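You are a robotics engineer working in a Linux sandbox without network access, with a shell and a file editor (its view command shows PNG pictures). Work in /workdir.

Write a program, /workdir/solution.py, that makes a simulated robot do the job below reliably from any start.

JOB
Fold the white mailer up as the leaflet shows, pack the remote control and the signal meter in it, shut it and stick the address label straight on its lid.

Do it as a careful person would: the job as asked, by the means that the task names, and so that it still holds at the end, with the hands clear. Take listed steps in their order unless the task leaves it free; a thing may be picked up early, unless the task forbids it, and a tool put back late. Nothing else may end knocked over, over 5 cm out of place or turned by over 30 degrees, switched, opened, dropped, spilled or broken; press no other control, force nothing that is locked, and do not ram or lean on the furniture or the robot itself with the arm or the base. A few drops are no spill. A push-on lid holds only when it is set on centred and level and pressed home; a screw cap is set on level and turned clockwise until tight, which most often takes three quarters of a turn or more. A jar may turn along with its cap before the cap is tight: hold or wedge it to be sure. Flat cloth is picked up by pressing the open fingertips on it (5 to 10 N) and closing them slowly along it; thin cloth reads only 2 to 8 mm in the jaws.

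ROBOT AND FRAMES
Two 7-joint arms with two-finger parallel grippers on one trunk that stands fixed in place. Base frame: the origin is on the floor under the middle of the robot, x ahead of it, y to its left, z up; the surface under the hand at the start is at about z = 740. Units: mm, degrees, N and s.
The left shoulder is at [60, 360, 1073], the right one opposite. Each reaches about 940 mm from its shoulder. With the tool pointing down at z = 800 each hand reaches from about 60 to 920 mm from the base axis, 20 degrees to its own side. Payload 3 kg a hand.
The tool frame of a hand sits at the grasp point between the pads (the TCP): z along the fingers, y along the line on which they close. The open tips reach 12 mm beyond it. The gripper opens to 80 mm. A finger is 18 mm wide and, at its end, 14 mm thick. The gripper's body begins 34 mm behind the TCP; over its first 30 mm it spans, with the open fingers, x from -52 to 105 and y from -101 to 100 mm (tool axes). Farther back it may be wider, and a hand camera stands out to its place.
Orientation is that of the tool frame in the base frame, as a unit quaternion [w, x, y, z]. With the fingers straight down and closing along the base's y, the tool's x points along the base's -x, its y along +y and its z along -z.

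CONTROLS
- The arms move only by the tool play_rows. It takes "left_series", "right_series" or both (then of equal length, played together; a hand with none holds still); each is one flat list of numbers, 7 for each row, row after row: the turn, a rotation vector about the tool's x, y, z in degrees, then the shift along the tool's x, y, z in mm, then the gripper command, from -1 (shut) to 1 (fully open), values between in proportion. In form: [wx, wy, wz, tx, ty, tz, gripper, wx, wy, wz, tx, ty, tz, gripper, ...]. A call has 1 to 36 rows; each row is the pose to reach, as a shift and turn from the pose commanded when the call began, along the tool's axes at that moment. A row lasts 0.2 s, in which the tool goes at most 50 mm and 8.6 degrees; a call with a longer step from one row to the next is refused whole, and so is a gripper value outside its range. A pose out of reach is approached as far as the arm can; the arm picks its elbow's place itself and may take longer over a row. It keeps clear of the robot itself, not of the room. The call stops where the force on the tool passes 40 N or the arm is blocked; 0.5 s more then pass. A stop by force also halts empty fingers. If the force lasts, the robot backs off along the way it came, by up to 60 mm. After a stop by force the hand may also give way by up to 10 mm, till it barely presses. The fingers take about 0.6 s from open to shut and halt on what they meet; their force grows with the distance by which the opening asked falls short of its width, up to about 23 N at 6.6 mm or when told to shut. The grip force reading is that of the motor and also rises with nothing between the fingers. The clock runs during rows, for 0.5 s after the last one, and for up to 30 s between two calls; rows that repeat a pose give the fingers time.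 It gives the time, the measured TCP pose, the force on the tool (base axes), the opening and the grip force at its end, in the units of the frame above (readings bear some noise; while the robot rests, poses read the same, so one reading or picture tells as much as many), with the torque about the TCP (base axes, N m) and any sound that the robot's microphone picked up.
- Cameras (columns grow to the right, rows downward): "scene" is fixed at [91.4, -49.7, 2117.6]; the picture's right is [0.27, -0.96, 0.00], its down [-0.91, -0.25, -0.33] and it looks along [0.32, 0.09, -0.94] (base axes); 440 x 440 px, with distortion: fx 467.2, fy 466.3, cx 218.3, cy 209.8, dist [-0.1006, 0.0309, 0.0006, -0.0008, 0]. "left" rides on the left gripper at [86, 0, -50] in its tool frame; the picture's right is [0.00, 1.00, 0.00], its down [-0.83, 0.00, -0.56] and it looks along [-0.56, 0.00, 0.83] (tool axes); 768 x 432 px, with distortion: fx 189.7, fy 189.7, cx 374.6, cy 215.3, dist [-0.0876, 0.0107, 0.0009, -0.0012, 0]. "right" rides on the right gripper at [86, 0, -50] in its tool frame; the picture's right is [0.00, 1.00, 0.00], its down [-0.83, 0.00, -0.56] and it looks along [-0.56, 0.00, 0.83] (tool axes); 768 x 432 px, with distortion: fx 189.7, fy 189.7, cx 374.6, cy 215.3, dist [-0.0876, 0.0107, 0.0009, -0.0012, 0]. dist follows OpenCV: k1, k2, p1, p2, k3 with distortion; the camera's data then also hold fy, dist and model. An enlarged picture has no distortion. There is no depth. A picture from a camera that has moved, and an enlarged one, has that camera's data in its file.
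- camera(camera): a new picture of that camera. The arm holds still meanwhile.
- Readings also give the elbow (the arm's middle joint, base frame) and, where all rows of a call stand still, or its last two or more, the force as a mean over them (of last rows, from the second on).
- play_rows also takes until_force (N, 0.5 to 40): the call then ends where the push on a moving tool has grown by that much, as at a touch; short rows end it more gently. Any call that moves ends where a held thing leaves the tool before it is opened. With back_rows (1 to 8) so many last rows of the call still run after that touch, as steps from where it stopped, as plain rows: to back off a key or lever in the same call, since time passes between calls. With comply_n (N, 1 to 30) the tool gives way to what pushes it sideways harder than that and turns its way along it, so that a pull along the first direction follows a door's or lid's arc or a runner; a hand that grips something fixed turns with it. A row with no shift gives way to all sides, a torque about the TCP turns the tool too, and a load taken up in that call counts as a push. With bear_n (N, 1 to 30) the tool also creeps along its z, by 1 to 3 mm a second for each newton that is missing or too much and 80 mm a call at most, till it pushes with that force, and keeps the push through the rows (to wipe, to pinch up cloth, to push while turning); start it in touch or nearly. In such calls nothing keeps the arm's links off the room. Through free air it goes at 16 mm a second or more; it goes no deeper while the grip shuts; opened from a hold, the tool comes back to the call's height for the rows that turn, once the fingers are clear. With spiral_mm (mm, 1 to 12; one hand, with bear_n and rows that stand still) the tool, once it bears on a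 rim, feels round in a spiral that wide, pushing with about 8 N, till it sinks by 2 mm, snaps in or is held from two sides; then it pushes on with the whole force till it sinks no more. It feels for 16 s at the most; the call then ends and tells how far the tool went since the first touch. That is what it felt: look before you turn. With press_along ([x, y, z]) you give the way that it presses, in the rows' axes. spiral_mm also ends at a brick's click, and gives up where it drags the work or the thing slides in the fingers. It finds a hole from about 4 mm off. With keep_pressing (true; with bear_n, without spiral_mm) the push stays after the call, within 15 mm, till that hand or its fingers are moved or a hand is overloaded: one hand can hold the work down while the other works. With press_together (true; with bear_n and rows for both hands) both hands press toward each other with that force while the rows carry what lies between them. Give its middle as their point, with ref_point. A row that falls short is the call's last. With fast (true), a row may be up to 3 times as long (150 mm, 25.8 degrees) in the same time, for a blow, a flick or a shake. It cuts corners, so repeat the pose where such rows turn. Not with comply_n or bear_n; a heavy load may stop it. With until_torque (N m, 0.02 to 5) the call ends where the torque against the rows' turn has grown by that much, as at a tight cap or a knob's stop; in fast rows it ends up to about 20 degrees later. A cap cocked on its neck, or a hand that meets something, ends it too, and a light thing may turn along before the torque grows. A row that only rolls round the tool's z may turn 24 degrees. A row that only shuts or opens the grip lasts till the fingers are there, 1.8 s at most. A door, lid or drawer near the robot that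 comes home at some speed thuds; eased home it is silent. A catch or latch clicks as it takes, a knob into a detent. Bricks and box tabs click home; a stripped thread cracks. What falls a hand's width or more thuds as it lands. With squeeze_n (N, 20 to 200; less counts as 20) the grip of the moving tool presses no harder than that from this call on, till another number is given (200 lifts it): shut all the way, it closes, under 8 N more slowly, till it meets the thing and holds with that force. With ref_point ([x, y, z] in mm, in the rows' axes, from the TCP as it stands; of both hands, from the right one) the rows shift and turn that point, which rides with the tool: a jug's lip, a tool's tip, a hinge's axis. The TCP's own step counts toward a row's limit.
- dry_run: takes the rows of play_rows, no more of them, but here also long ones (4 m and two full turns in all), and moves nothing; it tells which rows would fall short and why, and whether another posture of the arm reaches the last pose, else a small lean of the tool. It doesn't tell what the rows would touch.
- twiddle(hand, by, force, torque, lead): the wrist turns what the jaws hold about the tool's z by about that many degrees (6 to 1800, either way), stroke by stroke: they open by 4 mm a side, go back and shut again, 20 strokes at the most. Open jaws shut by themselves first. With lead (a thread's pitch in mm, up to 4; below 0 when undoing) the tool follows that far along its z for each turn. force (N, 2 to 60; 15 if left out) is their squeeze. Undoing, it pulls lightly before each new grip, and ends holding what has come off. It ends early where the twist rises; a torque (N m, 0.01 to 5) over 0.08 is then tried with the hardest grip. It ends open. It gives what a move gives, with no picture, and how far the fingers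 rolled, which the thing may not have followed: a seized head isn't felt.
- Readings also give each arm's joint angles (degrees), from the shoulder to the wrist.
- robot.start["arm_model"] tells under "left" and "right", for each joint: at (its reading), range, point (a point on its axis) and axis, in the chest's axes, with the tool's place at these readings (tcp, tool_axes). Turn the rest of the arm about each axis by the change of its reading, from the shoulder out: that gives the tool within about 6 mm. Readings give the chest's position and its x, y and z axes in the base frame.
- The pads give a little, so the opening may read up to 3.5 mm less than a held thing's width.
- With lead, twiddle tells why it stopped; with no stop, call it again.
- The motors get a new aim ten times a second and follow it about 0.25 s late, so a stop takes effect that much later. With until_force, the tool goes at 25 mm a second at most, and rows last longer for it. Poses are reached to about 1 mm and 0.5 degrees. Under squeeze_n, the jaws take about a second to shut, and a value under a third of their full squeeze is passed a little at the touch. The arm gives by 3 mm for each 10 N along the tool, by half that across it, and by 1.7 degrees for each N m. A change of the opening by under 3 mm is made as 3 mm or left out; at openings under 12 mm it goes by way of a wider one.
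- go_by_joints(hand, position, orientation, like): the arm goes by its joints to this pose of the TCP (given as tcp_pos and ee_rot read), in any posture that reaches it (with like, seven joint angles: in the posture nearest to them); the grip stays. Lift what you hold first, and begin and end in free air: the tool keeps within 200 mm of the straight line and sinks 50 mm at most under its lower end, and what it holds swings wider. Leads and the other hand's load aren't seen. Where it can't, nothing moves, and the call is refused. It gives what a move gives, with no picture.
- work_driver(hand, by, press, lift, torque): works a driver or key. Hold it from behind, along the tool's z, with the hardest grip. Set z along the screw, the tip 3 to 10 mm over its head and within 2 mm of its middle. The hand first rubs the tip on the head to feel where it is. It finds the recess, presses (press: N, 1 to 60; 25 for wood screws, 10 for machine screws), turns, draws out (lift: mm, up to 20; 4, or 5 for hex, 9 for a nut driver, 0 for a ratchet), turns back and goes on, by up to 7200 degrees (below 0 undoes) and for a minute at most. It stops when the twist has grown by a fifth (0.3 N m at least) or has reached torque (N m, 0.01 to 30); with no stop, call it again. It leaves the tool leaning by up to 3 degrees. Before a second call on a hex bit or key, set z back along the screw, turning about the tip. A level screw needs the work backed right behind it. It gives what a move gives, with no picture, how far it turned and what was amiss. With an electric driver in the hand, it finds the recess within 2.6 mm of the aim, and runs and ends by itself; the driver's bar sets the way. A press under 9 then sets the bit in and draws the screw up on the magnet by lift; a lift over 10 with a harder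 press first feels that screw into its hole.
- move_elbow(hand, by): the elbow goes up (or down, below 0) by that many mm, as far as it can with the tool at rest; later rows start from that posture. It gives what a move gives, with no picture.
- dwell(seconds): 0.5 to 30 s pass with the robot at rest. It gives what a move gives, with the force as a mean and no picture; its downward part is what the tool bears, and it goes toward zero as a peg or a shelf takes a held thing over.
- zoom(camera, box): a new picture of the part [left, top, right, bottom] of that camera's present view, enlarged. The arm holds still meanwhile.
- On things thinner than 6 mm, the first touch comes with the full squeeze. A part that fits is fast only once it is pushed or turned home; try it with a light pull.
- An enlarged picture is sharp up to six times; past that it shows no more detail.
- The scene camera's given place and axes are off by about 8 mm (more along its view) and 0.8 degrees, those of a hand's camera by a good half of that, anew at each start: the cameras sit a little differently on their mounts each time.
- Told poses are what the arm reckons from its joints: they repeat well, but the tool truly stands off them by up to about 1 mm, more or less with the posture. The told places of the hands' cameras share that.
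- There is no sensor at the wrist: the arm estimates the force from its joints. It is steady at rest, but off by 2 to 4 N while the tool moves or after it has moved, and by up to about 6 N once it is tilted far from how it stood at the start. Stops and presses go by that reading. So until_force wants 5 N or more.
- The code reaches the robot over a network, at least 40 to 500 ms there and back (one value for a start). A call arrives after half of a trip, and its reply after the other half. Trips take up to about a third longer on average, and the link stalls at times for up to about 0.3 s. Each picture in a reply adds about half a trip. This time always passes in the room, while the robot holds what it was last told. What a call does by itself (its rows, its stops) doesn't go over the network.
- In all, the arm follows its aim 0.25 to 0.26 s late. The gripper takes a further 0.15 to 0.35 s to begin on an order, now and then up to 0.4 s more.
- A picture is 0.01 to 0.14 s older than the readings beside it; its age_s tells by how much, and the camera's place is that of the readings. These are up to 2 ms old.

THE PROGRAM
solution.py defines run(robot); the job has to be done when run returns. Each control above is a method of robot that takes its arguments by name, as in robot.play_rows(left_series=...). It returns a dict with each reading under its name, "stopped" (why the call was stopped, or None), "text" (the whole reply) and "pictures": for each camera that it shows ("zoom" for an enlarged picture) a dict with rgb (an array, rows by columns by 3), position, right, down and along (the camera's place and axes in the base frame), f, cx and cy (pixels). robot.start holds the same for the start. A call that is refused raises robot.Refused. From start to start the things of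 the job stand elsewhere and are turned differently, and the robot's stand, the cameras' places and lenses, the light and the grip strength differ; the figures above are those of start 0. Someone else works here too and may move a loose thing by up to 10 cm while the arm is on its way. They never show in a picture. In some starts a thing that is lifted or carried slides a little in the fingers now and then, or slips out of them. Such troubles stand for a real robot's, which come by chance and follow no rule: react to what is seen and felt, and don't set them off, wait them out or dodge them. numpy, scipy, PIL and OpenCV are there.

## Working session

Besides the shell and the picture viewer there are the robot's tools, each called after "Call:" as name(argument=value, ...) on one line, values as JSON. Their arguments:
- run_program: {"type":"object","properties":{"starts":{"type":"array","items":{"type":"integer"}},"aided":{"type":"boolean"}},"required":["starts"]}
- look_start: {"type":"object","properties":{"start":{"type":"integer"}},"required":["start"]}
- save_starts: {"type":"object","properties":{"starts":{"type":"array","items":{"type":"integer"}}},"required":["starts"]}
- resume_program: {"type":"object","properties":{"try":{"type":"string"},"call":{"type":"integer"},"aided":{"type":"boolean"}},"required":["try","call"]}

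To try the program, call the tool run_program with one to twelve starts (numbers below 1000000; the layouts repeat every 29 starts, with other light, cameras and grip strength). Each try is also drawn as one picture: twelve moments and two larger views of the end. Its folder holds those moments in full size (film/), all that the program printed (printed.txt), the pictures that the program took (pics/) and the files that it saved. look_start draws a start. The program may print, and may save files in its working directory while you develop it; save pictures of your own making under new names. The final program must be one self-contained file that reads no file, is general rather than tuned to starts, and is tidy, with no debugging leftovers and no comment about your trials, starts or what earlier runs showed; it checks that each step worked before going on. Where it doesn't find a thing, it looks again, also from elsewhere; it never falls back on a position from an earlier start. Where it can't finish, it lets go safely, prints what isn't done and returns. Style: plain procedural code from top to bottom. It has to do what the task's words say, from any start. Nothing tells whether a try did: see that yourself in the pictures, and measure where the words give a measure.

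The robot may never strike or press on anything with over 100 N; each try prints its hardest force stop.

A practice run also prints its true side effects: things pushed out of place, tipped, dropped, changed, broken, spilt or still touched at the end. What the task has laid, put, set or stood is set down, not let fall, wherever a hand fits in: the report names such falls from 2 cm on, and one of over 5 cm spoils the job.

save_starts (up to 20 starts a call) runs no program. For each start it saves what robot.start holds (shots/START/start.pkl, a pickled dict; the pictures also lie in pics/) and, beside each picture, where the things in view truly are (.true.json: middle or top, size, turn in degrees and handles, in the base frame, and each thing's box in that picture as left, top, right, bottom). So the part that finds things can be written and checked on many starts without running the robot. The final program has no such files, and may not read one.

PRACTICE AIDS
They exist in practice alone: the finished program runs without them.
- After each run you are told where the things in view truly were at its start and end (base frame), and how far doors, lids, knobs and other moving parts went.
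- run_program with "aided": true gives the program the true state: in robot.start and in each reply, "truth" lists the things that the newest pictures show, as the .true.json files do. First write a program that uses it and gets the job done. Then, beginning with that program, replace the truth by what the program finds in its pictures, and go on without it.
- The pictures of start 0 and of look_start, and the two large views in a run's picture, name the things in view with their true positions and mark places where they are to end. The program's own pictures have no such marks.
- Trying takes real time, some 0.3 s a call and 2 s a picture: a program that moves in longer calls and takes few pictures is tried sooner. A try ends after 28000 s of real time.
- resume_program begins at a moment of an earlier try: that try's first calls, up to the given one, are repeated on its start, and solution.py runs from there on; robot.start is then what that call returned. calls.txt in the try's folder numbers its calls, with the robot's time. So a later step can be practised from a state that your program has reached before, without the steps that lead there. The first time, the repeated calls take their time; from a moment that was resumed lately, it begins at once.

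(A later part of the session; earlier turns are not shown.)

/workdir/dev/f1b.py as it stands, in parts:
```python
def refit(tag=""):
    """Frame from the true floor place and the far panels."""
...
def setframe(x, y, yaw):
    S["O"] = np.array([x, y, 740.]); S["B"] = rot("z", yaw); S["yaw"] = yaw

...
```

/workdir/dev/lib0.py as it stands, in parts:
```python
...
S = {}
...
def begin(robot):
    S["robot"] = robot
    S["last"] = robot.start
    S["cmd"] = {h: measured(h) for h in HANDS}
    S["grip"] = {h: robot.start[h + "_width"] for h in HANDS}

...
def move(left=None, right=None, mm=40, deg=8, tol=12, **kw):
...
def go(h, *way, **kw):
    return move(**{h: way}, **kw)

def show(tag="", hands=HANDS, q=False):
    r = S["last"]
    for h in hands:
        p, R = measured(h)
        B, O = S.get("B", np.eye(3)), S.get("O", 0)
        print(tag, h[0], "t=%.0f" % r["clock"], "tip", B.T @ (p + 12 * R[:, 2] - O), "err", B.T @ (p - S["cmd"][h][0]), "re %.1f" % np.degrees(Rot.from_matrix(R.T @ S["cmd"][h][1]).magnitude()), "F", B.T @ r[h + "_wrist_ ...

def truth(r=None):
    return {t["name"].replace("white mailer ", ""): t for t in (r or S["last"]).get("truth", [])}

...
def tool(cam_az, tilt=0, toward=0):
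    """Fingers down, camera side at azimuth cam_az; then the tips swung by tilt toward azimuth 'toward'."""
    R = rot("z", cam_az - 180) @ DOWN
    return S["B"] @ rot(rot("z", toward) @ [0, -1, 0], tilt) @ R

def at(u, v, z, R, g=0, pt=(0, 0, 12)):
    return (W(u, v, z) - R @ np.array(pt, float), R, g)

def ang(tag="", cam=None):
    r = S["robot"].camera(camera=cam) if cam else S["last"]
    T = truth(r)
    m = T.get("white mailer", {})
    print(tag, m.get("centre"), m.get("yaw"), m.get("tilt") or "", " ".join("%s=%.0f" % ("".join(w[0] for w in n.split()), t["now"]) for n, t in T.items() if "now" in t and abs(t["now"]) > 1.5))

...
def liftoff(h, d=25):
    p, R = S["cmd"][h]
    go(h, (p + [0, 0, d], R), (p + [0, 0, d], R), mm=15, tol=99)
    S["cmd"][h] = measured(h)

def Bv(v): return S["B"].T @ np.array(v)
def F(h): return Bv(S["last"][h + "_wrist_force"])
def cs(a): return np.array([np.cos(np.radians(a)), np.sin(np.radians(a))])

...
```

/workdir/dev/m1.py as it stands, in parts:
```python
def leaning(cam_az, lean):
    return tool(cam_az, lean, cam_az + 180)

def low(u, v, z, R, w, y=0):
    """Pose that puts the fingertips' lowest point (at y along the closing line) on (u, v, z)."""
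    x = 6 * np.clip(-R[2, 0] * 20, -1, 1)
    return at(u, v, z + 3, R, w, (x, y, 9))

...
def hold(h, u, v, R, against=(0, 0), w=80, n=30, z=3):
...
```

Call:
resume_program(try="035_start1", call=61, aided=true)

```text
start 1: the program ran to its end; ended at 150 s after 6 calls; force stops 1, the hardest at 51 N; side effects: mailer is still touched; picture: runs/036_start1/film.png
truly, at the start (base frame, mm): white mailer middle [376.0, -50.0, 741.0], turned -88.0 degrees; remote control middle [443.0, 286.0, 748.0], turned -112.0 degrees; white mailer inside top [380.0, -50.0, 743.0], turned -88.0 degrees; signal meter middle [667.0, 296.0, 748.0], turned -174.0 degrees; address label middle [560.0, -399.0, 815.0], turned -82.0 degrees; label feeder middle [601.0, -393.0, 777.0], turned -82.0 degrees; white mailer right lid wing middle [540.0, -151.0, 741.0], turned to 0.0 degrees (shut 90.0, open 0.0); white mailer right back ear middle [459.0, -162.0, 741.0], turned to 0.0 degrees (shut 90.0, open 0.0); leaflet middle [790.0, -65.0, 873.0], turned -85.0 degrees; white mailer right inner wall middle [381.0, -240.0, 741.0], turned to -0.0 degrees (shut 90.0, open 0.0); white mailer right wall top middle [380.0, -208.0, 741.0], turned to -0.0 degrees (shut 90.0, open 0.0); white mailer left lid wing middle [534.0, 61.0, 741.0], turned to 0.0 degrees (shut 90.0, open 0.0); white mailer right outer wall middle [380.0, -175.0, 741.0], turned to -0.0 degrees (shut 90.0, open 0.0); white mailer tuck flap middle [612.0, -43.0, 741.0], turned to -0.0 degrees (shut 90.0, open 0.0); white mailer lid middle [537.0, -45.0, 741.0], turned to -0.0 degrees (shut 90.0, open 0.0); white mailer left back ear middle [453.0, 67.0, 741.0], turned to 0.0 degrees (shut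 90.0, open 0.0)
truly, at the end (base frame, mm): white mailer middle [330.0, -25.0, 741.0], turned -90.0 degrees; remote control middle [443.0, 286.0, 748.0], turned -112.0 degrees; white mailer inside top [334.0, -25.0, 743.0], turned -90.0 degrees; signal meter middle [667.0, 296.0, 748.0], turned -174.0 degrees; address label middle [560.0, -399.0, 815.0], turned -82.0 degrees; white mailer front wall middle [275.0, -25.0, 771.0], turned to 84.5 degrees (shut 90.0, open 0.0); white mailer back wall middle [410.0, -25.0, 748.0], turned to 12.3 degrees (shut 90.0, open 0.0); white mailer tuck flap middle [543.0, -24.0, 797.0], turned to 65.3 degrees (shut 90.0, open 0.0); white mailer left front ear middle [272.0, 90.0, 769.0], turned to -8.9 degrees (shut 90.0, open 0.0); white mailer left outer wall middle [329.0, 101.0, 742.0], turned to 0.0 degrees (shut 90.0, open 0.0); white mailer right lid wing middle [485.0, -109.0, 784.0], turned to 89.7 degrees (shut 90.0, open 0.0); white mailer left back ear middle [408.0, 90.0, 748.0], turned to 0.1 degrees (shut 90.0, open 0.0); white mailer right front ear middle [272.0, -140.0, 769.0], turned to -8.9 degrees (shut 90.0, open 0.0); white mailer left wall top middle [329.0, 133.0, 742.0], turned to 0.0 degrees (shut 90.0, open 0.0); white mailer right outer wall middle [330.0, -150.0, 742.0], turned to 0.2 degrees (shut 90.0, open 0.0); white mailer lid middle [488.0, -25.0, 763.0], turned to -2.1 degrees (shut 90.0, open 0.0)
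truly, parts that move: white mailer right lid wing turns from 90 (shut) to 0 (open) degrees: 0 at the start, 0 to 89.7 on the way, 89.7 at the end; white mailer right back ear turns from 90 (shut) to 0 (open) degrees: 0 at the start, 0 to 0.3 on the way, 0.3 at the end; white mailer right inner wall turns from 90 (shut) to 0 (open) degrees: -0 at the start, -0 to -0 on the way, -0 at the end; white mailer right wall top turns from 90 (shut) to 0 (open) degrees: -0 at the start, -0 to -0 on the way, -0 at the end; white mailer left lid wing turns from 90 (shut) to 0 (open) degrees: 0 at the start, 0 to 87.9 on the way, 87.9 at the end; white mailer right outer wall turns from 90 (shut) to 0 (open) degrees: -0 at the start, -0 to 0.3 on the way, 0.2 at the end; white mailer tuck flap turns from 90 (shut) to 0 (open) degrees: -0 at the start, -0 to 66.5 on the way, 65.3 at the end; white mailer lid turns from 90 (shut) to 0 (open) degrees: -0 at the start, -3.2 to 7.4 on the way, -2.1 at the end
10 [('back wall', 9.2), ('lid', -2.6), ('tuck flap', 65.2)] [-0.2 -1.8 -1. ]
25 [('back wall', 12.3), ('lid', -2.1), ('tuck flap', 65.3)] [-0.6 -0.8 -2.3]
50 [('back wall', 12.3), ('lid', -2.1), ('tuck flap', 65.3)] [ 0.3 -0.9 -1.9]
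80 [('back wall', 12.3), ('lid', -2.1), ('tuck flap', 65.3)] [ 0.7 -0.5 -2.8]
120 [('back wall', 12.3), ('lid', -2.1), ('tuck flap', 65.3)] [ 0.8 -0.3 -1.4]
later [('back wall', 12.3), ('lid', -2.1), ('tuck flap', 65.3)] [ 0.9 -0.2 -1.3]
```

```bash
cd /workdir; cat > dev/t.py <<'EOF'

def run(robot):
    begin(robot); setframe(330, -25, -90)
    def pr(tag):
        T = truth(); print(tag, [(n, T[n]["now"]) for n in ("back wall", "lid", "tuck flap", "right lid wing") if n in T], F("right"), T["white mailer"]["centre"])
    R = tool(270)
    P = lambda v, z, w: at(84.5, v, z, R, w, (0, 0, 3))
    go("right", P(150, 150, 40)); go("right", P(138, 52, 40), mm=15); go("right", *[P(138, 52, 0)] * 4); pr("pinched")
    a0 = np.degrees(np.arctan2(50.5, 86.5)); c0 = np.hypot(50.5, 86.5)
    for da, dc in ((10, 0), (15, 3), (18, 6), (20, 9), (20, 12)):
        v, z = np.array([51.5, 1.5]) + (c0 + dc) * cs(a0 + da)
        go("right", P(v, z, 0), P(v, z, 0), mm=5); pr((da, dc))
EOF
cat dev/lib0.py dev/f1b.py dev/m1.py dev/m2.py dev/t.py > solution.py; tail -1 runs/036_start1/calls.txt
```

```text
67 149.9 s dwell
```

Call:
resume_program(try="036_start1", call=67, aided=true)

```text
start 1: the program ran to its end; ended at 163 s after 8 calls; force stops 1, the hardest at 51 N; side effects: mailer is still touched; mailer right dust is still touched; picture: runs/037_start1/film.png
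truly, at the start (base frame, mm): white mailer middle [376.0, -50.0, 741.0], turned -88.0 degrees; remote control middle [443.0, 286.0, 748.0], turned -112.0 degrees; white mailer inside top [380.0, -50.0, 743.0], turned -88.0 degrees; signal meter middle [667.0, 296.0, 748.0], turned -174.0 degrees; address label middle [560.0, -399.0, 815.0], turned -82.0 degrees; label feeder middle [601.0, -393.0, 777.0], turned -82.0 degrees; white mailer right lid wing middle [540.0, -151.0, 741.0], turned to 0.0 degrees (shut 90.0, open 0.0); white mailer right back ear middle [459.0, -162.0, 741.0], turned to 0.0 degrees (shut 90.0, open 0.0); leaflet middle [790.0, -65.0, 873.0], turned -85.0 degrees; white mailer right inner wall middle [381.0, -240.0, 741.0], turned to -0.0 degrees (shut 90.0, open 0.0); white mailer right wall top middle [380.0, -208.0, 741.0], turned to -0.0 degrees (shut 90.0, open 0.0); white mailer left lid wing middle [534.0, 61.0, 741.0], turned to 0.0 degrees (shut 90.0, open 0.0); white mailer right outer wall middle [380.0, -175.0, 741.0], turned to -0.0 degrees (shut 90.0, open 0.0); white mailer tuck flap middle [612.0, -43.0, 741.0], turned to -0.0 degrees (shut 90.0, open 0.0); white mailer lid middle [537.0, -45.0, 741.0], turned to -0.0 degrees (shut 90.0, open 0.0); white mailer left back ear middle [453.0, 67.0, 741.0], turned to 0.0 degrees (shut 90.0, open 0.0)
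truly, at the end (base frame, mm): white mailer middle [328.0, -25.0, 748.0], turned -90.0 degrees; remote control middle [443.0, 286.0, 748.0], turned -112.0 degrees; white mailer inside top [332.0, -25.0, 750.0], turned -90.0 degrees; signal meter middle [667.0, 296.0, 748.0], turned -174.0 degrees; address label middle [560.0, -399.0, 815.0], turned -82.0 degrees; white mailer right lid wing middle [471.0, -110.0, 820.0], turned to 90.1 degrees (shut 90.0, open 0.0); white mailer front wall middle [271.0, -24.0, 770.0], turned to 84.5 degrees (shut 90.0, open 0.0); white mailer right back ear middle [402.0, -140.0, 769.0], turned to 0.3 degrees (shut 90.0, open 0.0); white mailer lid middle [477.0, -25.0, 799.0], turned to -16.6 degrees (shut 90.0, open 0.0); white mailer back wall middle [404.0, -25.0, 770.0], turned to 25.4 degrees (shut 90.0, open 0.0); white mailer left front ear middle [268.0, 91.0, 768.0], turned to -8.9 degrees (shut 90.0, open 0.0); white mailer left outer wall middle [329.0, 101.0, 748.0], turned to 1.5 degrees (shut 90.0, open 0.0); white mailer tuck flap middle [529.0, -26.0, 838.0], turned to 65.3 degrees (shut 90.0, open 0.0); white mailer left back ear middle [403.0, 90.0, 769.0], turned to 0.1 degrees (shut 90.0, open 0.0); white mailer right front ear middle [267.0, -139.0, 768.0], turned to -8.9 degrees (shut 90.0, open 0.0); white mailer left wall top middle [329.0, 134.0, 749.0], turned to 0.0 degrees (shut 90.0, open 0.0)
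truly, parts that move: white mailer right lid wing turns from 90 (shut) to 0 (open) degrees: 0 at the start, 0 to 90.3 on the way, 90.1 at the end; white mailer right back ear turns from 90 (shut) to 0 (open) degrees: 0 at the start, 0 to 0.3 on the way, 0.3 at the end; white mailer right inner wall turns from 90 (shut) to 0 (open) degrees: -0 at the start, -0 to -0 on the way, -0 at the end; white mailer right wall top turns from 90 (shut) to 0 (open) degrees: -0 at the start, -0 to -0 on the way, 0 at the end; white mailer left lid wing turns from 90 (shut) to 0 (open) degrees: 0 at the start, 0 to 87.9 on the way, 87.9 at the end; white mailer right outer wall turns from 90 (shut) to 0 (open) degrees: -0 at the start, -0 to 0.3 on the way, 0.2 at the end; white mailer tuck flap turns from 90 (shut) to 0 (open) degrees: -0 at the start, -0 to 66.5 on the way, 65.3 at the end; white mailer lid turns from 90 (shut) to 0 (open) degrees: -0 at the start, -16.6 to 7.4 on the way, -16.6 at the end
pinched [('back wall', 12.5), ('lid', -2.0), ('tuck flap', 65.3), ('right lid wing', 90.0)] [-0.  -1.2 -0.2] [330.0, -25.0, 741.0]
(10, 0) [('back wall', 21.7), ('lid', -11.8), ('tuck flap', 65.3), ('right lid wing', 90.2)] [ 0.9  5.1 -2.7] [328.0, -25.0, 743.0]
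(15, 3) [('back wall', 24.5), ('lid', -13.4), ('tuck flap', 65.3), ('right lid wing', 90.3)] [ 2.1  4.5 -3.9] [327.0, -25.0, 744.0]
(18, 6) [('back wall', 25.4), ('lid', -14.4), ('tuck flap', 65.3), ('right lid wing', 90.2)] [ 2.1  3.1 -5.1] [327.0, -25.0, 746.0]
(20, 9) [('back wall', 25.5), ('lid', -15.9), ('tuck flap', 65.3), ('right lid wing', 90.2)] [ 2.2  2.9 -3.9] [328.0, -25.0, 747.0]
(20, 12) [('back wall', 25.4), ('lid', -16.6), ('tuck flap', 65.3), ('right lid wing', 90.1)] [ 1.3 -0.5 -4.6] [328.0, -25.0, 748.0]
```

```bash
cd /workdir; cat > dev/m2.py <<'EOF'

def zfold():
    def wing(th, lid, w=0, n=22):
        p = np.array([51.5, 1.5]) + 59 * cs(th) + 52 * cs(lid) + n * cs(lid + 90)
        return at(84.5, *p, leaning(270, lid - 12), w)
    RH = leaning(270, 22)
    move(left=[low(-40, -10, 130, leaning(270, 0), 80), low(-40, -24, 70, RH, 80)], right=[wing(0, 0, 36, 90)])
    hold("left", -40, -24, RH, (0, -4), n=28); ang()
    go("right", wing(0, 0, 36), mm=20); go("right", *[wing(0, 0)] * 4); show("pinched", ["right"])
    a = 0
    for b in (20, 45, 70, 95, 120, 135, 146):
        go("right", *[wing(t, t * 22 / 146) for t in np.linspace(a, b, 6)[1:]], mm=10); a = b
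        print(b, F("left"), F("right"), "%.2f" % Bv(S["last"]["right_wrist_torque"])[0], end=" "); ang()
    S["last"] = S["robot"].dwell(seconds=6); ang("held")
    go("right", *[wing(t, 22 - (146 - t) * 0.1) for t in range(140, 83, -8)], mm=12); ang("back")
    go("right", *[wing(84, 16, 36)] * 3, wing(84, 16, 36, 80)); liftoff("left", 30); refit("free")
EOF
cat > dev/t.py <<'EOF'

def run(robot):
    begin(robot); refit(); zfold()
EOF
cat dev/lib0.py dev/f1b.py dev/m1.py dev/m2.py dev/t.py > solution.py
```

```text
(no output)
```

Call:
resume_program(try="032_start1", call=51, aided=true)

```text
start 1: the program ran to its end; ended at 135 s after 12 calls; force stops 1, the hardest at 47 N; side effects: mailer is still touched; mailer flap is still touched; mailer right dust is still touched; picture: runs/038_start1/film.png
truly, at the start (base frame, mm): white mailer middle [376.0, -50.0, 741.0], turned -88.0 degrees; remote control middle [443.0, 286.0, 748.0], turned -112.0 degrees; white mailer inside top [380.0, -50.0, 743.0], turned -88.0 degrees; signal meter middle [667.0, 296.0, 748.0], turned -174.0 degrees; address label middle [560.0, -399.0, 815.0], turned -82.0 degrees; label feeder middle [601.0, -393.0, 777.0], turned -82.0 degrees; white mailer right lid wing middle [540.0, -151.0, 741.0], turned to 0.0 degrees (shut 90.0, open 0.0); white mailer right back ear middle [459.0, -162.0, 741.0], turned to 0.0 degrees (shut 90.0, open 0.0); leaflet middle [790.0, -65.0, 873.0], turned -85.0 degrees; white mailer right inner wall middle [381.0, -240.0, 741.0], turned to -0.0 degrees (shut 90.0, open 0.0); white mailer right wall top middle [380.0, -208.0, 741.0], turned to -0.0 degrees (shut 90.0, open 0.0); white mailer left lid wing middle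 [534.0, 61.0, 741.0], turned to 0.0 degrees (shut 90.0, open 0.0); white mailer right outer wall middle [380.0, -175.0, 741.0], turned to -0.0 degrees (shut 90.0, open 0.0); white mailer tuck flap middle [612.0, -43.0, 741.0], turned to -0.0 degrees (shut 90.0, open 0.0); white mailer lid middle [537.0, -45.0, 741.0], turned to -0.0 degrees (shut 90.0, open 0.0); white mailer left back ear middle [453.0, 67.0, 741.0], turned to 0.0 degrees (shut 90.0, open 0.0)
truly, at the end (base frame, mm): white mailer middle [324.0, -24.0, 744.0], turned -91.0 degrees; remote control middle [443.0, 286.0, 748.0], turned -112.0 degrees; white mailer inside top [328.0, -24.0, 745.0], turned -91.0 degrees; signal meter middle [667.0, 296.0, 748.0], turned -174.0 degrees; address label middle [560.0, -399.0, 815.0], turned -82.0 degrees; white mailer right lid wing middle [424.0, -111.0, 847.0], turned to 88.8 degrees (shut 90.0, open 0.0); white mailer front wall middle [267.0, -23.0, 771.0], turned to 81.1 degrees (shut 90.0, open 0.0); white mailer left outer wall middle [328.0, 101.0, 743.0], turned to 0.9 degrees (shut 90.0, open 0.0); white mailer lid middle [441.0, -27.0, 831.0], turned to -18.0 degrees (shut 90.0, open 0.0); white mailer back wall middle [390.0, -26.0, 771.0], turned to 59.5 degrees (shut 90.0, open 0.0); white mailer right back ear middle [386.0, -141.0, 771.0], turned to 0.3 degrees (shut 90.0, open 0.0); white mailer tuck flap middle [470.0, -27.0, 890.0], turned to 63.6 degrees (shut 90.0, open 0.0); white mailer left back ear middle [392.0, 89.0, 769.0], turned to 0.1 degrees (shut 90.0, open 0.0); white mailer left wall top middle [328.0, 134.0, 743.0], turned to 0.0 degrees (shut 90.0, open 0.0); white mailer right outer wall middle [321.0, -150.0, 745.0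], turned to 0.2 degrees (shut 90.0, open 0.0); white mailer left inner wall middle [329.0, 166.0, 744.0], turned to -0.0 degrees (shut 90.0, open 0.0)
truly, parts that move: white mailer right lid wing turns from 90 (shut) to 0 (open) degrees: 0 at the start, 0 to 90.7 on the way, 88.8 at the end; white mailer right back ear turns from 90 (shut) to 0 (open) degrees: 0 at the start, 0 to 0.3 on the way, 0.3 at the end; white mailer right inner wall turns from 90 (shut) to 0 (open) degrees: -0 at the start, -0 to -0 on the way, 0 at the end; white mailer right wall top turns from 90 (shut) to 0 (open) degrees: -0 at the start, -0 to -0 on the way, 0 at the end; white mailer left lid wing turns from 90 (shut) to 0 (open) degrees: 0 at the start, 0 to 87.9 on the way, 87.9 at the end; white mailer right outer wall turns from 90 (shut) to 0 (open) degrees: -0 at the start, -0 to 0.3 on the way, 0.2 at the end; white mailer tuck flap turns from 90 (shut) to 0 (open) degrees: -0 at the start, -0 to 65.9 on the way, 63.6 at the end; white mailer lid turns from 90 (shut) to 0 (open) degrees: -0 at the start, -20.1 to -0 on the way, -18 at the end
 [330.0, -25.0, 742.0] -90.0  rlw=90 llw=88 tf=66
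hold [-6.5  1.1 27. ] [-1.  -4.6 25.5] [-39.  -17.1   6.2]
 [330.0, -25.0, 741.0] -89.0  fw=81 rlw=90 lfe=-9 tf=66
pinched r t=128 tip [ 84.4 162.2  23.2] err [-0.1 -0.3 -0.3] re 0.2 F [-1.9 -3.3  0.9] w 2.8 
20 [-1.5 -4.1 28.7] [-0.3  0.2 -6.8] 0.50  [330.0, -26.0, 743.0] -90.0 2 rlw=90 fw=81 lfe=-9 l=-9 tf=66 bw=12
45 [-2.  -5.  28.2] [ 1.2  3.2 -6.4] 0.59  [330.0, -26.0, 745.0] -90.0 4 rlw=90 fw=81 lfe=-9 l=-8 tf=66 bw=21
70 [-1.3 -4.3 26.1] [ 2.9  6.3 -4.6] 0.66  [330.0, -26.0, 742.0] -90.0  rlw=90 fw=81 lfe=-9 l=-10 tf=66 bw=42
95 [-3.  -6.4 27.4] [ 8.9 15.9 11.2] 1.11  [329.0, -26.0, 741.0] -90.0  rlw=91 fw=81 lfe=-9 l=-20 bw=59 tf=64
STOPPED: stopped in row 5 (right hand): the force on the tool passed its limit 
 l t=135 tip [-39.  -19.    7.9] err [-0.1 -1.9  1.8] re 1.2 F [-3.9 -2.6  7.4] w 79.6 
 r t=135 tip [ 85.7  88.1 107.6] err [0. 0. 0.] re 0.0 F [ 3.2  1.8 -0.4] w 2.8
```

```bash
cd /workdir; cat > dev/m2.py <<'EOF'

def zfold():
    def wing(th, lid, w=0, n=4):
        p = np.array([51.5, 1.5]) + 59 * cs(th) + 26 * cs(lid) + n * cs(lid + 90)
        return at(84.5, *p, leaning(270, lid), w)
    RH = leaning(270, 24)
    move(left=[low(-40, -10, 130, leaning(270, 0), 80), low(-40, -26, 70, RH, 80)], right=[wing(0, 0, 30, 90)])
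    hold("left", -40, -26, RH, (0, -4), n=27); ang()
    go("right", wing(0, 0, 30), mm=20); go("right", *[wing(0, 0)] * 4); show("pinched", ["right"])
    a = 0
    for b in (20, 45, 70, 95, 120, 135, 146):
        go("right", *[wing(t, t * 8 / 146) for t in np.linspace(a, b, 6)[1:]], mm=10); a = b
        print(b, F("right"), "%.2f" % Bv(S["last"]["right_wrist_torque"])[0], end=" "); ang()
    S["last"] = S["robot"].dwell(seconds=6); ang("held")
    go("right", *[wing(t, 8) for t in range(140, 83, -8)], mm=12); ang("back")
    go("right", *[wing(84, 8, 30)] * 3, wing(84, 8, 30, 80)); liftoff("left", 30); refit("free")
EOF
cat dev/lib0.py dev/f1b.py dev/m1.py dev/m2.py dev/t.py > solution.py
```

```text
(no output)
```

Call:
resume_program(try="032_start1", call=51, aided=true)

```text
start 1: the program ran to its end; ended at 119 s after 1 calls; force stops 0; side effects: none; picture: runs/039_start1/film.png
truly, at the start (base frame, mm): white mailer middle [376.0, -50.0, 741.0], turned -88.0 degrees; remote control middle [443.0, 286.0, 748.0], turned -112.0 degrees; white mailer inside top [380.0, -50.0, 743.0], turned -88.0 degrees; signal meter middle [667.0, 296.0, 748.0], turned -174.0 degrees; address label middle [560.0, -399.0, 815.0], turned -82.0 degrees; label feeder middle [601.0, -393.0, 777.0], turned -82.0 degrees; white mailer right lid wing middle [540.0, -151.0, 741.0], turned to 0.0 degrees (shut 90.0, open 0.0); white mailer right back ear middle [459.0, -162.0, 741.0], turned to 0.0 degrees (shut 90.0, open 0.0); leaflet middle [790.0, -65.0, 873.0], turned -85.0 degrees; white mailer right inner wall middle [381.0, -240.0, 741.0], turned to -0.0 degrees (shut 90.0, open 0.0); white mailer right wall top middle [380.0, -208.0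, 741.0], turned to -0.0 degrees (shut 90.0, open 0.0); white mailer left lid wing middle [534.0, 61.0, 741.0], turned to 0.0 degrees (shut 90.0, open 0.0); white mailer right outer wall middle [380.0, -175.0, 741.0], turned to -0.0 degrees (shut 90.0, open 0.0); white mailer tuck flap middle [612.0, -43.0, 741.0], turned to -0.0 degrees (shut 90.0, open 0.0); white mailer lid middle [537.0, -45.0, 741.0], turned to -0.0 degrees (shut 90.0, open 0.0); white mailer left back ear middle [453.0, 67.0, 741.0], turned to 0.0 degrees (shut 90.0, open 0.0)
truly, at the end (base frame, mm): white mailer middle [330.0, -25.0, 742.0], turned -90.0 degrees; remote control middle [443.0, 286.0, 748.0], turned -112.0 degrees; white mailer inside top [334.0, -25.0, 743.0], turned -90.0 degrees; signal meter middle [667.0, 296.0, 748.0], turned -174.0 degrees; address label middle [560.0, -399.0, 815.0], turned -82.0 degrees; white mailer right lid wing middle [492.0, -109.0, 763.0], turned to 89.8 degrees (shut 90.0, open 0.0); white mailer right back ear middle [411.0, -140.0, 742.0], turned to 0.3 degrees (shut 90.0, open 0.0); white mailer lid middle [491.0, -24.0, 741.0], turned to 0.0 degrees (shut 90.0, open 0.0); white mailer tuck flap middle [551.0, -24.0, 765.0], turned to 65.9 degrees (shut 90.0, open 0.0); white mailer back wall middle [412.0, -25.0, 742.0], turned to -0.0 degrees (shut 90.0, open 0.0); white mailer front wall middle [277.0, -26.0, 771.0], turned to 85.5 degrees (shut 90.0, open 0.0); white mailer left outer wall middle [330.0, 100.0, 742.0], turned to 0.1 degrees (shut 90.0, open 0.0); white mailer left back ear middle [409.0, 90.0, 742.0], turned to 0.1 degrees (shut 90.0, open 0.0); white mailer left wall top middle [329.0, 133.0, 742.0], turned to 0.0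 degrees (shut 90.0, open 0.0); white mailer left lid wing middle [491.0, 61.0, 763.0], turned to 87.9 degrees (shut 90.0, open 0.0); white mailer right outer wall middle [331.0, -151.0, 742.0], turned to 0.3 degrees (shut 90.0, open 0.0)
truly, parts that move: white mailer right lid wing turns from 90 (shut) to 0 (open) degrees: 0 at the start, 0 to 89.8 on the way, 89.8 at the end; white mailer right back ear turns from 90 (shut) to 0 (open) degrees: 0 at the start, 0 to 0.3 on the way, 0.3 at the end; white mailer right inner wall turns from 90 (shut) to 0 (open) degrees: -0 at the start, -0 to -0 on the way, 0 at the end; white mailer right wall top turns from 90 (shut) to 0 (open) degrees: -0 at the start, -0 to -0 on the way, 0 at the end; white mailer left lid wing turns from 90 (shut) to 0 (open) degrees: 0 at the start, 0 to 87.9 on the way, 87.9 at the end; white mailer right outer wall turns from 90 (shut) to 0 (open) degrees: -0 at the start, -0 to 0.3 on the way, 0.3 at the end; white mailer tuck flap turns from 90 (shut) to 0 (open) degrees: -0 at the start, -0 to 65.9 on the way, 65.9 at the end; white mailer lid turns from 90 (shut) to 0 (open) degrees: -0 at the start, -0 to -0 on the way, 0 at the end
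 [330.0, -25.0, 742.0] -90.0  rlw=90 llw=88 tf=66
NOTE {'left hand out of reach, approached as far as the arm can': 'row 5 (row 5: the arm would meet the other arm; short by 9.0 mm and 0.0 degrees)'}
OFF l t=119 tip [-64.7  28.5 122.2] err [-24.7  52.7  50.5] re 23.9 F [-1.3  0.4  1.2] w 80.0 [-77  -6 126 150  10  27  40]
OFF r t=119 tip [ 84.6 137.   91.4] err [ 0.1  0.5 -0.1] re 0.3 F [-0.4 -1.2 -1.5] w 30.4 [ 44  13 -12 142   6  25  27]
```

```bash
cd /workdir; python - <<'EOF'
s=open('dev/m2.py').read()
s=s.replace('''    move(left=[low(-40, -10, 130, leaning(270, 0), 80), low(-40, -26, 70, RH, 80)], right=[wing(0, 0, 30, 90)])''','''    move(left=[low(-110, -10, 130, leaning(270, 10), 80), low(-40, -26, 80, RH, 80)], right=[at(170, 150, 100, tool(270), 30)])''')
s=s.replace('''    go("right", wing(0, 0, 30), mm=20);''','''    go("right", wing(0, 0, 30, 80)); go("right", wing(0, 0, 30), mm=20);''')
open('dev/m2.py','w').write(s)
EOF
cat dev/lib0.py dev/f1b.py dev/m1.py dev/m2.py dev/t.py > solution.py
```

```text
(no output)
```

Call:
resume_program(try="032_start1", call=51, aided=true)

```text
start 1: the program ran to its end; ended at 129 s after 8 calls; force stops 1, the hardest at 50 N; side effects: mailer is still touched; mailer right dust is still touched; picture: runs/040_start1/film.png
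truly, at the start (base frame, mm): white mailer middle [376.0, -50.0, 741.0], turned -88.0 degrees; remote control middle [443.0, 286.0, 748.0], turned -112.0 degrees; white mailer inside top [380.0, -50.0, 743.0], turned -88.0 degrees; signal meter middle [667.0, 296.0, 748.0], turned -174.0 degrees; address label middle [560.0, -399.0, 815.0], turned -82.0 degrees; label feeder middle [601.0, -393.0, 777.0], turned -82.0 degrees; white mailer right lid wing middle [540.0, -151.0, 741.0], turned to 0.0 degrees (shut 90.0, open 0.0); white mailer right back ear middle [459.0, -162.0, 741.0], turned to 0.0 degrees (shut 90.0, open 0.0); leaflet middle [790.0, -65.0, 873.0], turned -85.0 degrees; white mailer right inner wall middle [381.0, -240.0, 741.0], turned to -0.0 degrees (shut 90.0, open 0.0); white mailer right wall top middle [380.0, -208.0, 741.0], turned to -0.0 degrees (shut 90.0, open 0.0); white mailer left lid wing middle [534.0, 61.0, 741.0], turned to 0.0 degrees (shut 90.0, open 0.0); white mailer right outer wall middle [380.0, -175.0, 741.0], turned to -0.0 degrees (shut 90.0, open 0.0); white mailer tuck flap middle [612.0, -43.0, 741.0], turned to -0.0 degrees (shut 90.0, open 0.0); white mailer lid middle [537.0, -45.0, 741.0], turned to -0.0 degrees (shut 90.0, open 0.0); white mailer left back ear middle [453.0, 67.0, 741.0], turned to 0.0 degrees (shut 90.0, open 0.0)
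truly, at the end (base frame, mm): white mailer middle [330.0, -26.0, 742.0], turned -90.0 degrees; remote control middle [443.0, 286.0, 748.0], turned -112.0 degrees; white mailer inside top [334.0, -26.0, 743.0], turned -90.0 degrees; signal meter middle [667.0, 296.0, 748.0], turned -174.0 degrees; white mailer right lid wing middle [492.0, -109.0, 763.0], turned to 90.1 degrees (shut 90.0, open 0.0); white mailer right back ear middle [411.0, -141.0, 742.0], turned to 0.3 degrees (shut 90.0, open 0.0); white mailer lid middle [491.0, -25.0, 742.0], turned to -0.0 degrees (shut 90.0, open 0.0); white mailer left outer wall middle [329.0, 99.0, 742.0], turned to 0.1 degrees (shut 90.0, open 0.0); white mailer back wall middle [412.0, -26.0, 742.0], turned to 0.0 degrees (shut 90.0, open 0.0); white mailer tuck flap middle [551.0, -25.0, 765.0], turned to 65.9 degrees (shut 90.0, open 0.0); white mailer left back ear middle [409.0, 89.0, 742.0], turned to 0.1 degrees (shut 90.0, open 0.0); white mailer right outer wall middle [331.0, -152.0, 742.0], turned to 0.3 degrees (shut 90.0, open 0.0); white mailer left inner wall middle [329.0, 164.0, 742.0], turned to -0.0 degrees (shut 90.0, open 0.0); white mailer right wall top middle [332.0, -185.0, 742.0], turned to 0.0 degrees (shut 90.0, open 0.0); white mailer left lid wing middle [490.0, 60.0, 763.0], turned to 87.9 degrees (shut 90.0, open 0.0); white mailer right inner wall middle [332.0, -217.0, 742.0], turned to 0.0 degrees (shut 90.0, open 0.0)
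truly, parts that move: white mailer right lid wing turns from 90 (shut) to 0 (open) degrees: 0 at the start, 0 to 90.1 on the way, 90.1 at the end; white mailer right back ear turns from 90 (shut) to 0 (open) degrees: 0 at the start, 0 to 0.3 on the way, 0.3 at the end; white mailer right inner wall turns from 90 (shut) to 0 (open) degrees: -0 at the start, -0 to -0 on the way, 0 at the end; white mailer right wall top turns from 90 (shut) to 0 (open) degrees: -0 at the start, -0 to -0 on the way, 0 at the end; white mailer left lid wing turns from 90 (shut) to 0 (open) degrees: 0 at the start, 0 to 87.9 on the way, 87.9 at the end; white mailer right outer wall turns from 90 (shut) to 0 (open) degrees: -0 at the start, -0 to 0.3 on the way, 0.3 at the end; white mailer tuck flap turns from 90 (shut) to 0 (open) degrees: -0 at the start, -0 to 65.9 on the way, 65.9 at the end; white mailer lid turns from 90 (shut) to 0 (open) degrees: -0 at the start, -0 to -0 on the way, -0 at the end
 [330.0, -25.0, 742.0] -90.0  rlw=90 llw=88 tf=66
hold [-5.3  1.1 25.7] [-2.1 -3.8 24.9] [-39.5 -18.7   6.5]
 [330.0, -25.0, 741.0] -89.0  fw=78 lfe=-9 rlw=90 rfe=-9
STOPPED: stopped in row 1 (left hand): the force on the tool passed its limit a
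 l t=129 tip [-39.2 -19.1   6.8] err [ 0.3 -0.4  0.3] re 0.3 F [-0.9 -0.4  4.9] w 79.9 
 r t=129 tip [ 85.1 137.3   5.4] err [0. 0. 0.] re 0.0 F [-0.5 -1.9 -0.5] w 2.8
```

```bash
cd /workdir; python - <<'EOF'
s=open('dev/m2.py').read()
h='''    hold("left", -40, -26, RH, (0, -4), n=27); ang()\n'''
s=s.replace(h,'')
s=s.replace('''    a = 0\n''',h.replace("27","25")+'''    a = 0\n''')
open('dev/m2.py','w').write(s)
EOF
cat dev/lib0.py dev/f1b.py dev/m1.py dev/m2.py dev/t.py > solution.py
```

```text
(no output)
```

Call:
resume_program(try="032_start1", call=51, aided=true)

```text
start 1: the program ran to its end; ended at 152 s after 19 calls; force stops 0; side effects: none; picture: runs/041_start1/film.png
truly, at the start (base frame, mm): white mailer middle [376.0, -50.0, 741.0], turned -88.0 degrees; remote control middle [443.0, 286.0, 748.0], turned -112.0 degrees; white mailer inside top [380.0, -50.0, 743.0], turned -88.0 degrees; signal meter middle [667.0, 296.0, 748.0], turned -174.0 degrees; address label middle [560.0, -399.0, 815.0], turned -82.0 degrees; label feeder middle [601.0, -393.0, 777.0], turned -82.0 degrees; white mailer right lid wing middle [540.0, -151.0, 741.0], turned to 0.0 degrees (shut 90.0, open 0.0); white mailer right back ear middle [459.0, -162.0, 741.0], turned to 0.0 degrees (shut 90.0, open 0.0); leaflet middle [790.0, -65.0, 873.0], turned -85.0 degrees; white mailer right inner wall middle [381.0, -240.0, 741.0], turned to -0.0 degrees (shut 90.0, open 0.0); white mailer right wall top middle [380.0, -208.0, 741.0], turned to -0.0 degrees (shut 90.0, open 0.0); white mailer left lid wing middle [534.0, 61.0, 741.0], turned to 0.0 degrees (shut 90.0, open 0.0); white mailer right outer wall middle [380.0, -175.0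, 741.0], turned to -0.0 degrees (shut 90.0, open 0.0); white mailer tuck flap middle [612.0, -43.0, 741.0], turned to -0.0 degrees (shut 90.0, open 0.0); white mailer lid middle [537.0, -45.0, 741.0], turned to -0.0 degrees (shut 90.0, open 0.0); white mailer left back ear middle [453.0, 67.0, 741.0], turned to 0.0 degrees (shut 90.0, open 0.0)
truly, at the end (base frame, mm): white mailer middle [329.0, -26.0, 741.0], turned -90.0 degrees; remote control middle [443.0, 286.0, 748.0], turned -112.0 degrees; white mailer inside top [333.0, -26.0, 743.0], turned -90.0 degrees; signal meter middle [667.0, 296.0, 748.0], turned -174.0 degrees; address label middle [560.0, -399.0, 815.0], turned -82.0 degrees; white mailer front wall middle [271.0, -26.0, 770.0], turned to 77.1 degrees (shut 90.0, open 0.0); white mailer right lid wing middle [443.0, -110.0, 825.0], turned to 89.7 degrees (shut 90.0, open 0.0); white mailer back wall middle [388.0, -26.0, 770.0], turned to 76.2 degrees (shut 90.0, open 0.0); white mailer left outer wall middle [330.0, 100.0, 742.0], turned to 0.1 degrees (shut 90.0, open 0.0); white mailer left back ear middle [388.0, 89.0, 769.0], turned to -1.0 degrees (shut 90.0, open 0.0); white mailer left wall top middle [330.0, 133.0, 742.0], turned to 0.0 degrees (shut 90.0, open 0.0); white mailer right back ear middle [388.0, -141.0, 769.0], turned to -1.0 degrees (shut 90.0, open 0.0); white mailer lid middle [445.0, -26.0, 803.0], turned to -71.1 degrees (shut 90.0, open 0.0); white mailer tuck flap middle [503.0, -26.0, 832.0], turned to 65.9 degrees (shut 90.0, open 0.0); white mailer left lid wing middle [443.0, 60.0, 825.0], turned to 87.9 degrees (shut 90.0, open 0.0); white mailer left inner wall middle [330.0, 165.0, 742.0], turned to -0.0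 degrees (shut 90.0, open 0.0)
truly, parts that move: white mailer right lid wing turns from 90 (shut) to 0 (open) degrees: 0 at the start, 0 to 90.5 on the way, 89.7 at the end; white mailer right back ear turns from 90 (shut) to 0 (open) degrees: 0 at the start, -13.2 to 0.3 on the way, -1 at the end; white mailer right inner wall turns from 90 (shut) to 0 (open) degrees: -0 at the start, -0 to -0 on the way, 0 at the end; white mailer right wall top turns from 90 (shut) to 0 (open) degrees: -0 at the start, -0 to -0 on the way, 0 at the end; white mailer left lid wing turns from 90 (shut) to 0 (open) degrees: 0 at the start, 0 to 87.9 on the way, 87.9 at the end; white mailer right outer wall turns from 90 (shut) to 0 (open) degrees: -0 at the start, -0 to 0.9 on the way, 0 at the end; white mailer tuck flap turns from 90 (shut) to 0 (open) degrees: -0 at the start, -0 to 65.9 on the way, 65.9 at the end; white mailer lid turns from 90 (shut) to 0 (open) degrees: -0 at the start, -130.8 to -0 on the way, -71.1 at the end
 [330.0, -25.0, 742.0] -90.0  rlw=90 llw=88 tf=66
pinched r t=124 tip [ 84.7 137.4   4.6] err [ 0.2  1.  -0.9] re 0.3 F [-1.2 -1.3  0.4] w 2.8 
hold [-3.8  1.5 24.6] [-0.7 -3.4 23.9] [-39.4 -18.9   6.5]
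 [330.0, -26.0, 741.0] -90.0  rlw=90 fw=77 lfe=-9 tf=66
20 [ 1.6  3.6 -6.5] 0.49  [330.0, -26.0, 744.0] -90.0 3 rlw=90 fw=77 lfe=-9 l=-11 bw=10 tf=66
45 [ 8.4 15.7 -3.4] 0.60  [328.0, -27.0, 750.0] -91.0 10 rlw=90 fw=77 lfe=-9 l=-16 low=2 bw=13 tf=66
70 [ 3.   5.9 -4.9] 0.50  [328.0, -26.0, 742.0] -90.0  rlw=90 fw=77 lfe=-9 l=-56 bw=64 tf=66
95 [3.1 6.  3.3] 0.11  [328.0, -26.0, 741.0] -90.0  rlw=90 fw=77 lfe=-9 bw=88 l=-80 tf=66
120 [ 4.3  1.7 10.4] -0.07  [328.0, -26.0, 741.0] -90.0  rlw=90 fw=77 bw=114 lfe=-9 l=-104 tf=66
135 [ 5.4 -3.4 12.9] -0.15  [329.0, -26.0, 741.0] -90.0  rlw=90 fw=77 bw=130 lfe=-9 l=-120 rfe=-9
146 [ 4.  -3.2 15.3] -0.17  [329.0, -26.0, 741.0] -90.0  rlw=90 rbe=-11 fw=77 bw=140 lfe=-9 l=-130 lbe=-11 rfe=-9
held [329.0, -26.0, 741.0] -90.0  rlw=90 rbe=-13 fw=77 bw=141 lfe=-9 l=-131 lbe=-13 rfe=-9
back [329.0, -26.0, 741.0] -90.0  rlw=90 fw=77 lfe=-9 l=-71 bw=82 tf=66
free [329.0, -26.0, 741.0] -90.0  fw=77 rlw=90 lfe=-9 bw=76 l=-71 tf=66 llw=88
```

```bash
cd /workdir; tail -1 runs/041_start1/calls.txt; cat > dev/m3.py <<'EOF'

SIDE = {"left": -1, "right": 1}
OTHER = {"left": "right", "right": "left"}

def az(h, a):
    """An azimuth given for the right side, mirrored for the left."""
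    return a if h == "right" else 180 - a

def ear_pose(h, back, phi, z=28, rho=33, gap=0):
    s, b = SIDE[h], 1 if back else -1
    turn = np.clip(25 + phi * 0.8, 25, 90) if back else 90
    R = leaning(az(h, -turn), np.clip(60 - phi, 0, 60) / 5 if back else 0)
    d = np.array([s * cs(phi)[0], -b * cs(phi)[1], 0]); n = np.array([s * cs(phi)[1], b * cs(phi)[0], 0])
    x, y = (S["B"].T @ R)[:, :2].T
    c = np.array([s * 92.3, b * 51.5, z]) + rho * d + (1.5 + gap + 9 * abs(x @ n) + 6.5 * abs(y @ n)) * n
    return at(*c, R, 80, (0, -46.5 * np.sign(y[0] * s), 12))

def ears(h, top=158):
    o = OTHER[h]; s = SIDE[h]
    move(**{o: [at(-s * 200, 0, 130, tool(az(o, 0)), 64), low(-s * 180, 0, 40, tool(az(o, 0)), 64)], h: [at(s * 200, 0, 130, tool(270), 80)]})
    hold(o, -s * 180, 0, tool(az(o, 0)), w=64)
    for back in (True, False):
        go(h, ear_pose(h, back, -15, 110, gap=12), ear_pose(h, back, -15, gap=12))
        go(h, *[ear_pose(h, back, a) for a in np.linspace(-15, top, 20)], mm=12)
        S["last"] = S["robot"].dwell(seconds=6); print(F(h), end=""); ang("held")
        go(h, *[ear_pose(h, back, a) for a in (140, 120, 100, 80, 70)], ear_pose(h, back, 70, 110), mm=20); ang("rest")
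    liftoff(o, 90)
EOF
cat > dev/t.py <<'EOF'

def run(robot):
    begin(robot); refit()
    go("left", low(-40, -26, 130, leaning(270, 10), 80))
    ears("right"); refit(); ears("left"); ang("end", "left")
EOF
cat dev/lib0.py dev/f1b.py dev/m1.py dev/m2.py dev/m3.py dev/t.py > solution.py
```

```text
70 152.4 s play_rows
```

Call:
resume_program(try="041_start1", call=70, aided=true)

```text
start 1: the program ran to its end; ended at 181 s after 11 calls; force stops 0; side effects: mailer left inner is still touched; picture: runs/042_start1/film.png
truly, at the start (base frame, mm): white mailer middle [376.0, -50.0, 741.0], turned -88.0 degrees; remote control middle [443.0, 286.0, 748.0], turned -112.0 degrees; white mailer inside top [380.0, -50.0, 743.0], turned -88.0 degrees; signal meter middle [667.0, 296.0, 748.0], turned -174.0 degrees; address label middle [560.0, -399.0, 815.0], turned -82.0 degrees; label feeder middle [601.0, -393.0, 777.0], turned -82.0 degrees; white mailer right lid wing middle [540.0, -151.0, 741.0], turned to 0.0 degrees (shut 90.0, open 0.0); white mailer right back ear middle [459.0, -162.0, 741.0], turned to 0.0 degrees (shut 90.0, open 0.0); leaflet middle [790.0, -65.0, 873.0], turned -85.0 degrees; white mailer right inner wall middle [381.0, -240.0, 741.0], turned to -0.0 degrees (shut 90.0, open 0.0); white mailer right wall top middle [380.0, -208.0, 741.0], turned to -0.0 degrees (shut 90.0, open 0.0); white mailer left lid wing middle [534.0, 61.0, 741.0], turned to 0.0 degrees (shut 90.0, open 0.0); white mailer right outer wall middle [380.0, -175.0, 741.0], turned to -0.0 degrees (shut 90.0, open 0.0); white mailer tuck flap middle [612.0, -43.0, 741.0], turned to -0.0 degrees (shut 90.0, open 0.0); white mailer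 lid middle [537.0, -45.0, 741.0], turned to -0.0 degrees (shut 90.0, open 0.0); white mailer left back ear middle [453.0, 67.0, 741.0], turned to 0.0 degrees (shut 90.0, open 0.0)
truly, at the end (base frame, mm): white mailer middle [329.0, -26.0, 742.0], turned -90.0 degrees; remote control middle [443.0, 286.0, 748.0], turned -112.0 degrees; white mailer inside top [333.0, -26.0, 743.0], turned -90.0 degrees; signal meter middle [667.0, 296.0, 748.0], turned -174.0 degrees; address label middle [560.0, -399.0, 815.0], turned -82.0 degrees; white mailer left inner wall middle [330.0, 165.0, 741.0], turned to 0.4 degrees (shut 90.0, open 0.0); white mailer left wall top middle [330.0, 133.0, 741.0], turned to -0.4 degrees (shut 90.0, open 0.0); white mailer left outer wall middle [330.0, 100.0, 742.0], turned to 0.0 degrees (shut 90.0, open 0.0); white mailer left back ear middle [390.0, 89.0, 768.0], turned to -1.0 degrees (shut 90.0, open 0.0); white mailer left front ear middle [268.0, 89.0, 768.0], turned to -8.9 degrees (shut 90.0, open 0.0); white mailer right front ear middle [268.0, -140.0, 768.0], turned to -8.9 degrees (shut 90.0, open 0.0); white mailer right wall top middle [329.0, -184.0, 742.0], turned to 0.0 degrees (shut 90.0, open 0.0); white mailer right inner wall middle [329.0, -216.0, 742.0], turned to 0.0 degrees (shut 90.0, open 0.0); white mailer right outer wall middle [329.0, -151.0, 742.0], turned to 0.0 degrees (shut 90.0, open 0.0); white mailer right back ear middle [368.0, -119.0, 775.0], turned to 86.6 degrees (shut 90.0, open 0.0); white mailer left lid wing middle [449.0, 60.0, 820.0], turned to 87.9 degrees (shut 90.0, open 0.0)
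truly, parts that move: white mailer right lid wing turns from 90 (shut) to 0 (open) degrees: 0 at the start, 0 to 90.5 on the way, 89.7 at the end; white mailer right back ear turns from 90 (shut) to 0 (open) degrees: 0 at the start, -13.2 to 147.7 on the way, 86.6 at the end; white mailer right inner wall turns from 90 (shut) to 0 (open) degrees: -0 at the start, -0 to -0 on the way, 0 at the end; white mailer right wall top turns from 90 (shut) to 0 (open) degrees: -0 at the start, -0 to -0 on the way, 0 at the end; white mailer left lid wing turns from 90 (shut) to 0 (open) degrees: 0 at the start, 0 to 87.9 on the way, 87.9 at the end; white mailer right outer wall turns from 90 (shut) to 0 (open) degrees: -0 at the start, -0 to 0.9 on the way, 0 at the end; white mailer tuck flap turns from 90 (shut) to 0 (open) degrees: -0 at the start, -0 to 65.9 on the way, 65.9 at the end; white mailer lid turns from 90 (shut) to 0 (open) degrees: -0 at the start, -130.8 to -0 on the way, -71.1 at the end
 [329.0, -26.0, 741.0] -90.0  fw=77 rlw=90 lfe=-9 bw=76 l=-71 tf=66 llw=88
hold [-4.2 -0.1 31.2] [ 1.5 -0.5 30.2] [-179.8   -0.1    2.9]
[ 0.5 -0.5  0.3]held [329.0, -26.0, 742.0] -90.0  rbe=148 rfe=-9 lfe=-9 rlw=90
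rest [329.0, -26.0, 742.0] -90.0  lfe=-9 rbe=87 rlw=90 rfe=-9
NOTE {'right hand out of reach, approached as far as the arm can': 'row 3 (row 3: joint 1, 4 at its end (1 is at the shoulder); short by 16.0 mm and 1.0 degrees)'}
OFF l t=181 tip [-179.9   -0.     2.9] err [-0.1  0.1  0. ] re 0.0 F [ 1.4 -0.9 30.6] w 64.0 [-21  28  41 154 -80  18   5]
OFF r t=181 tip [162.9 -68.1 110. ] err [-1.6 15.  82. ] re 1.3 F [-0.7 -0.7 -1.1] w 80.0 [164  74 -93 173  85  74 -10]
```

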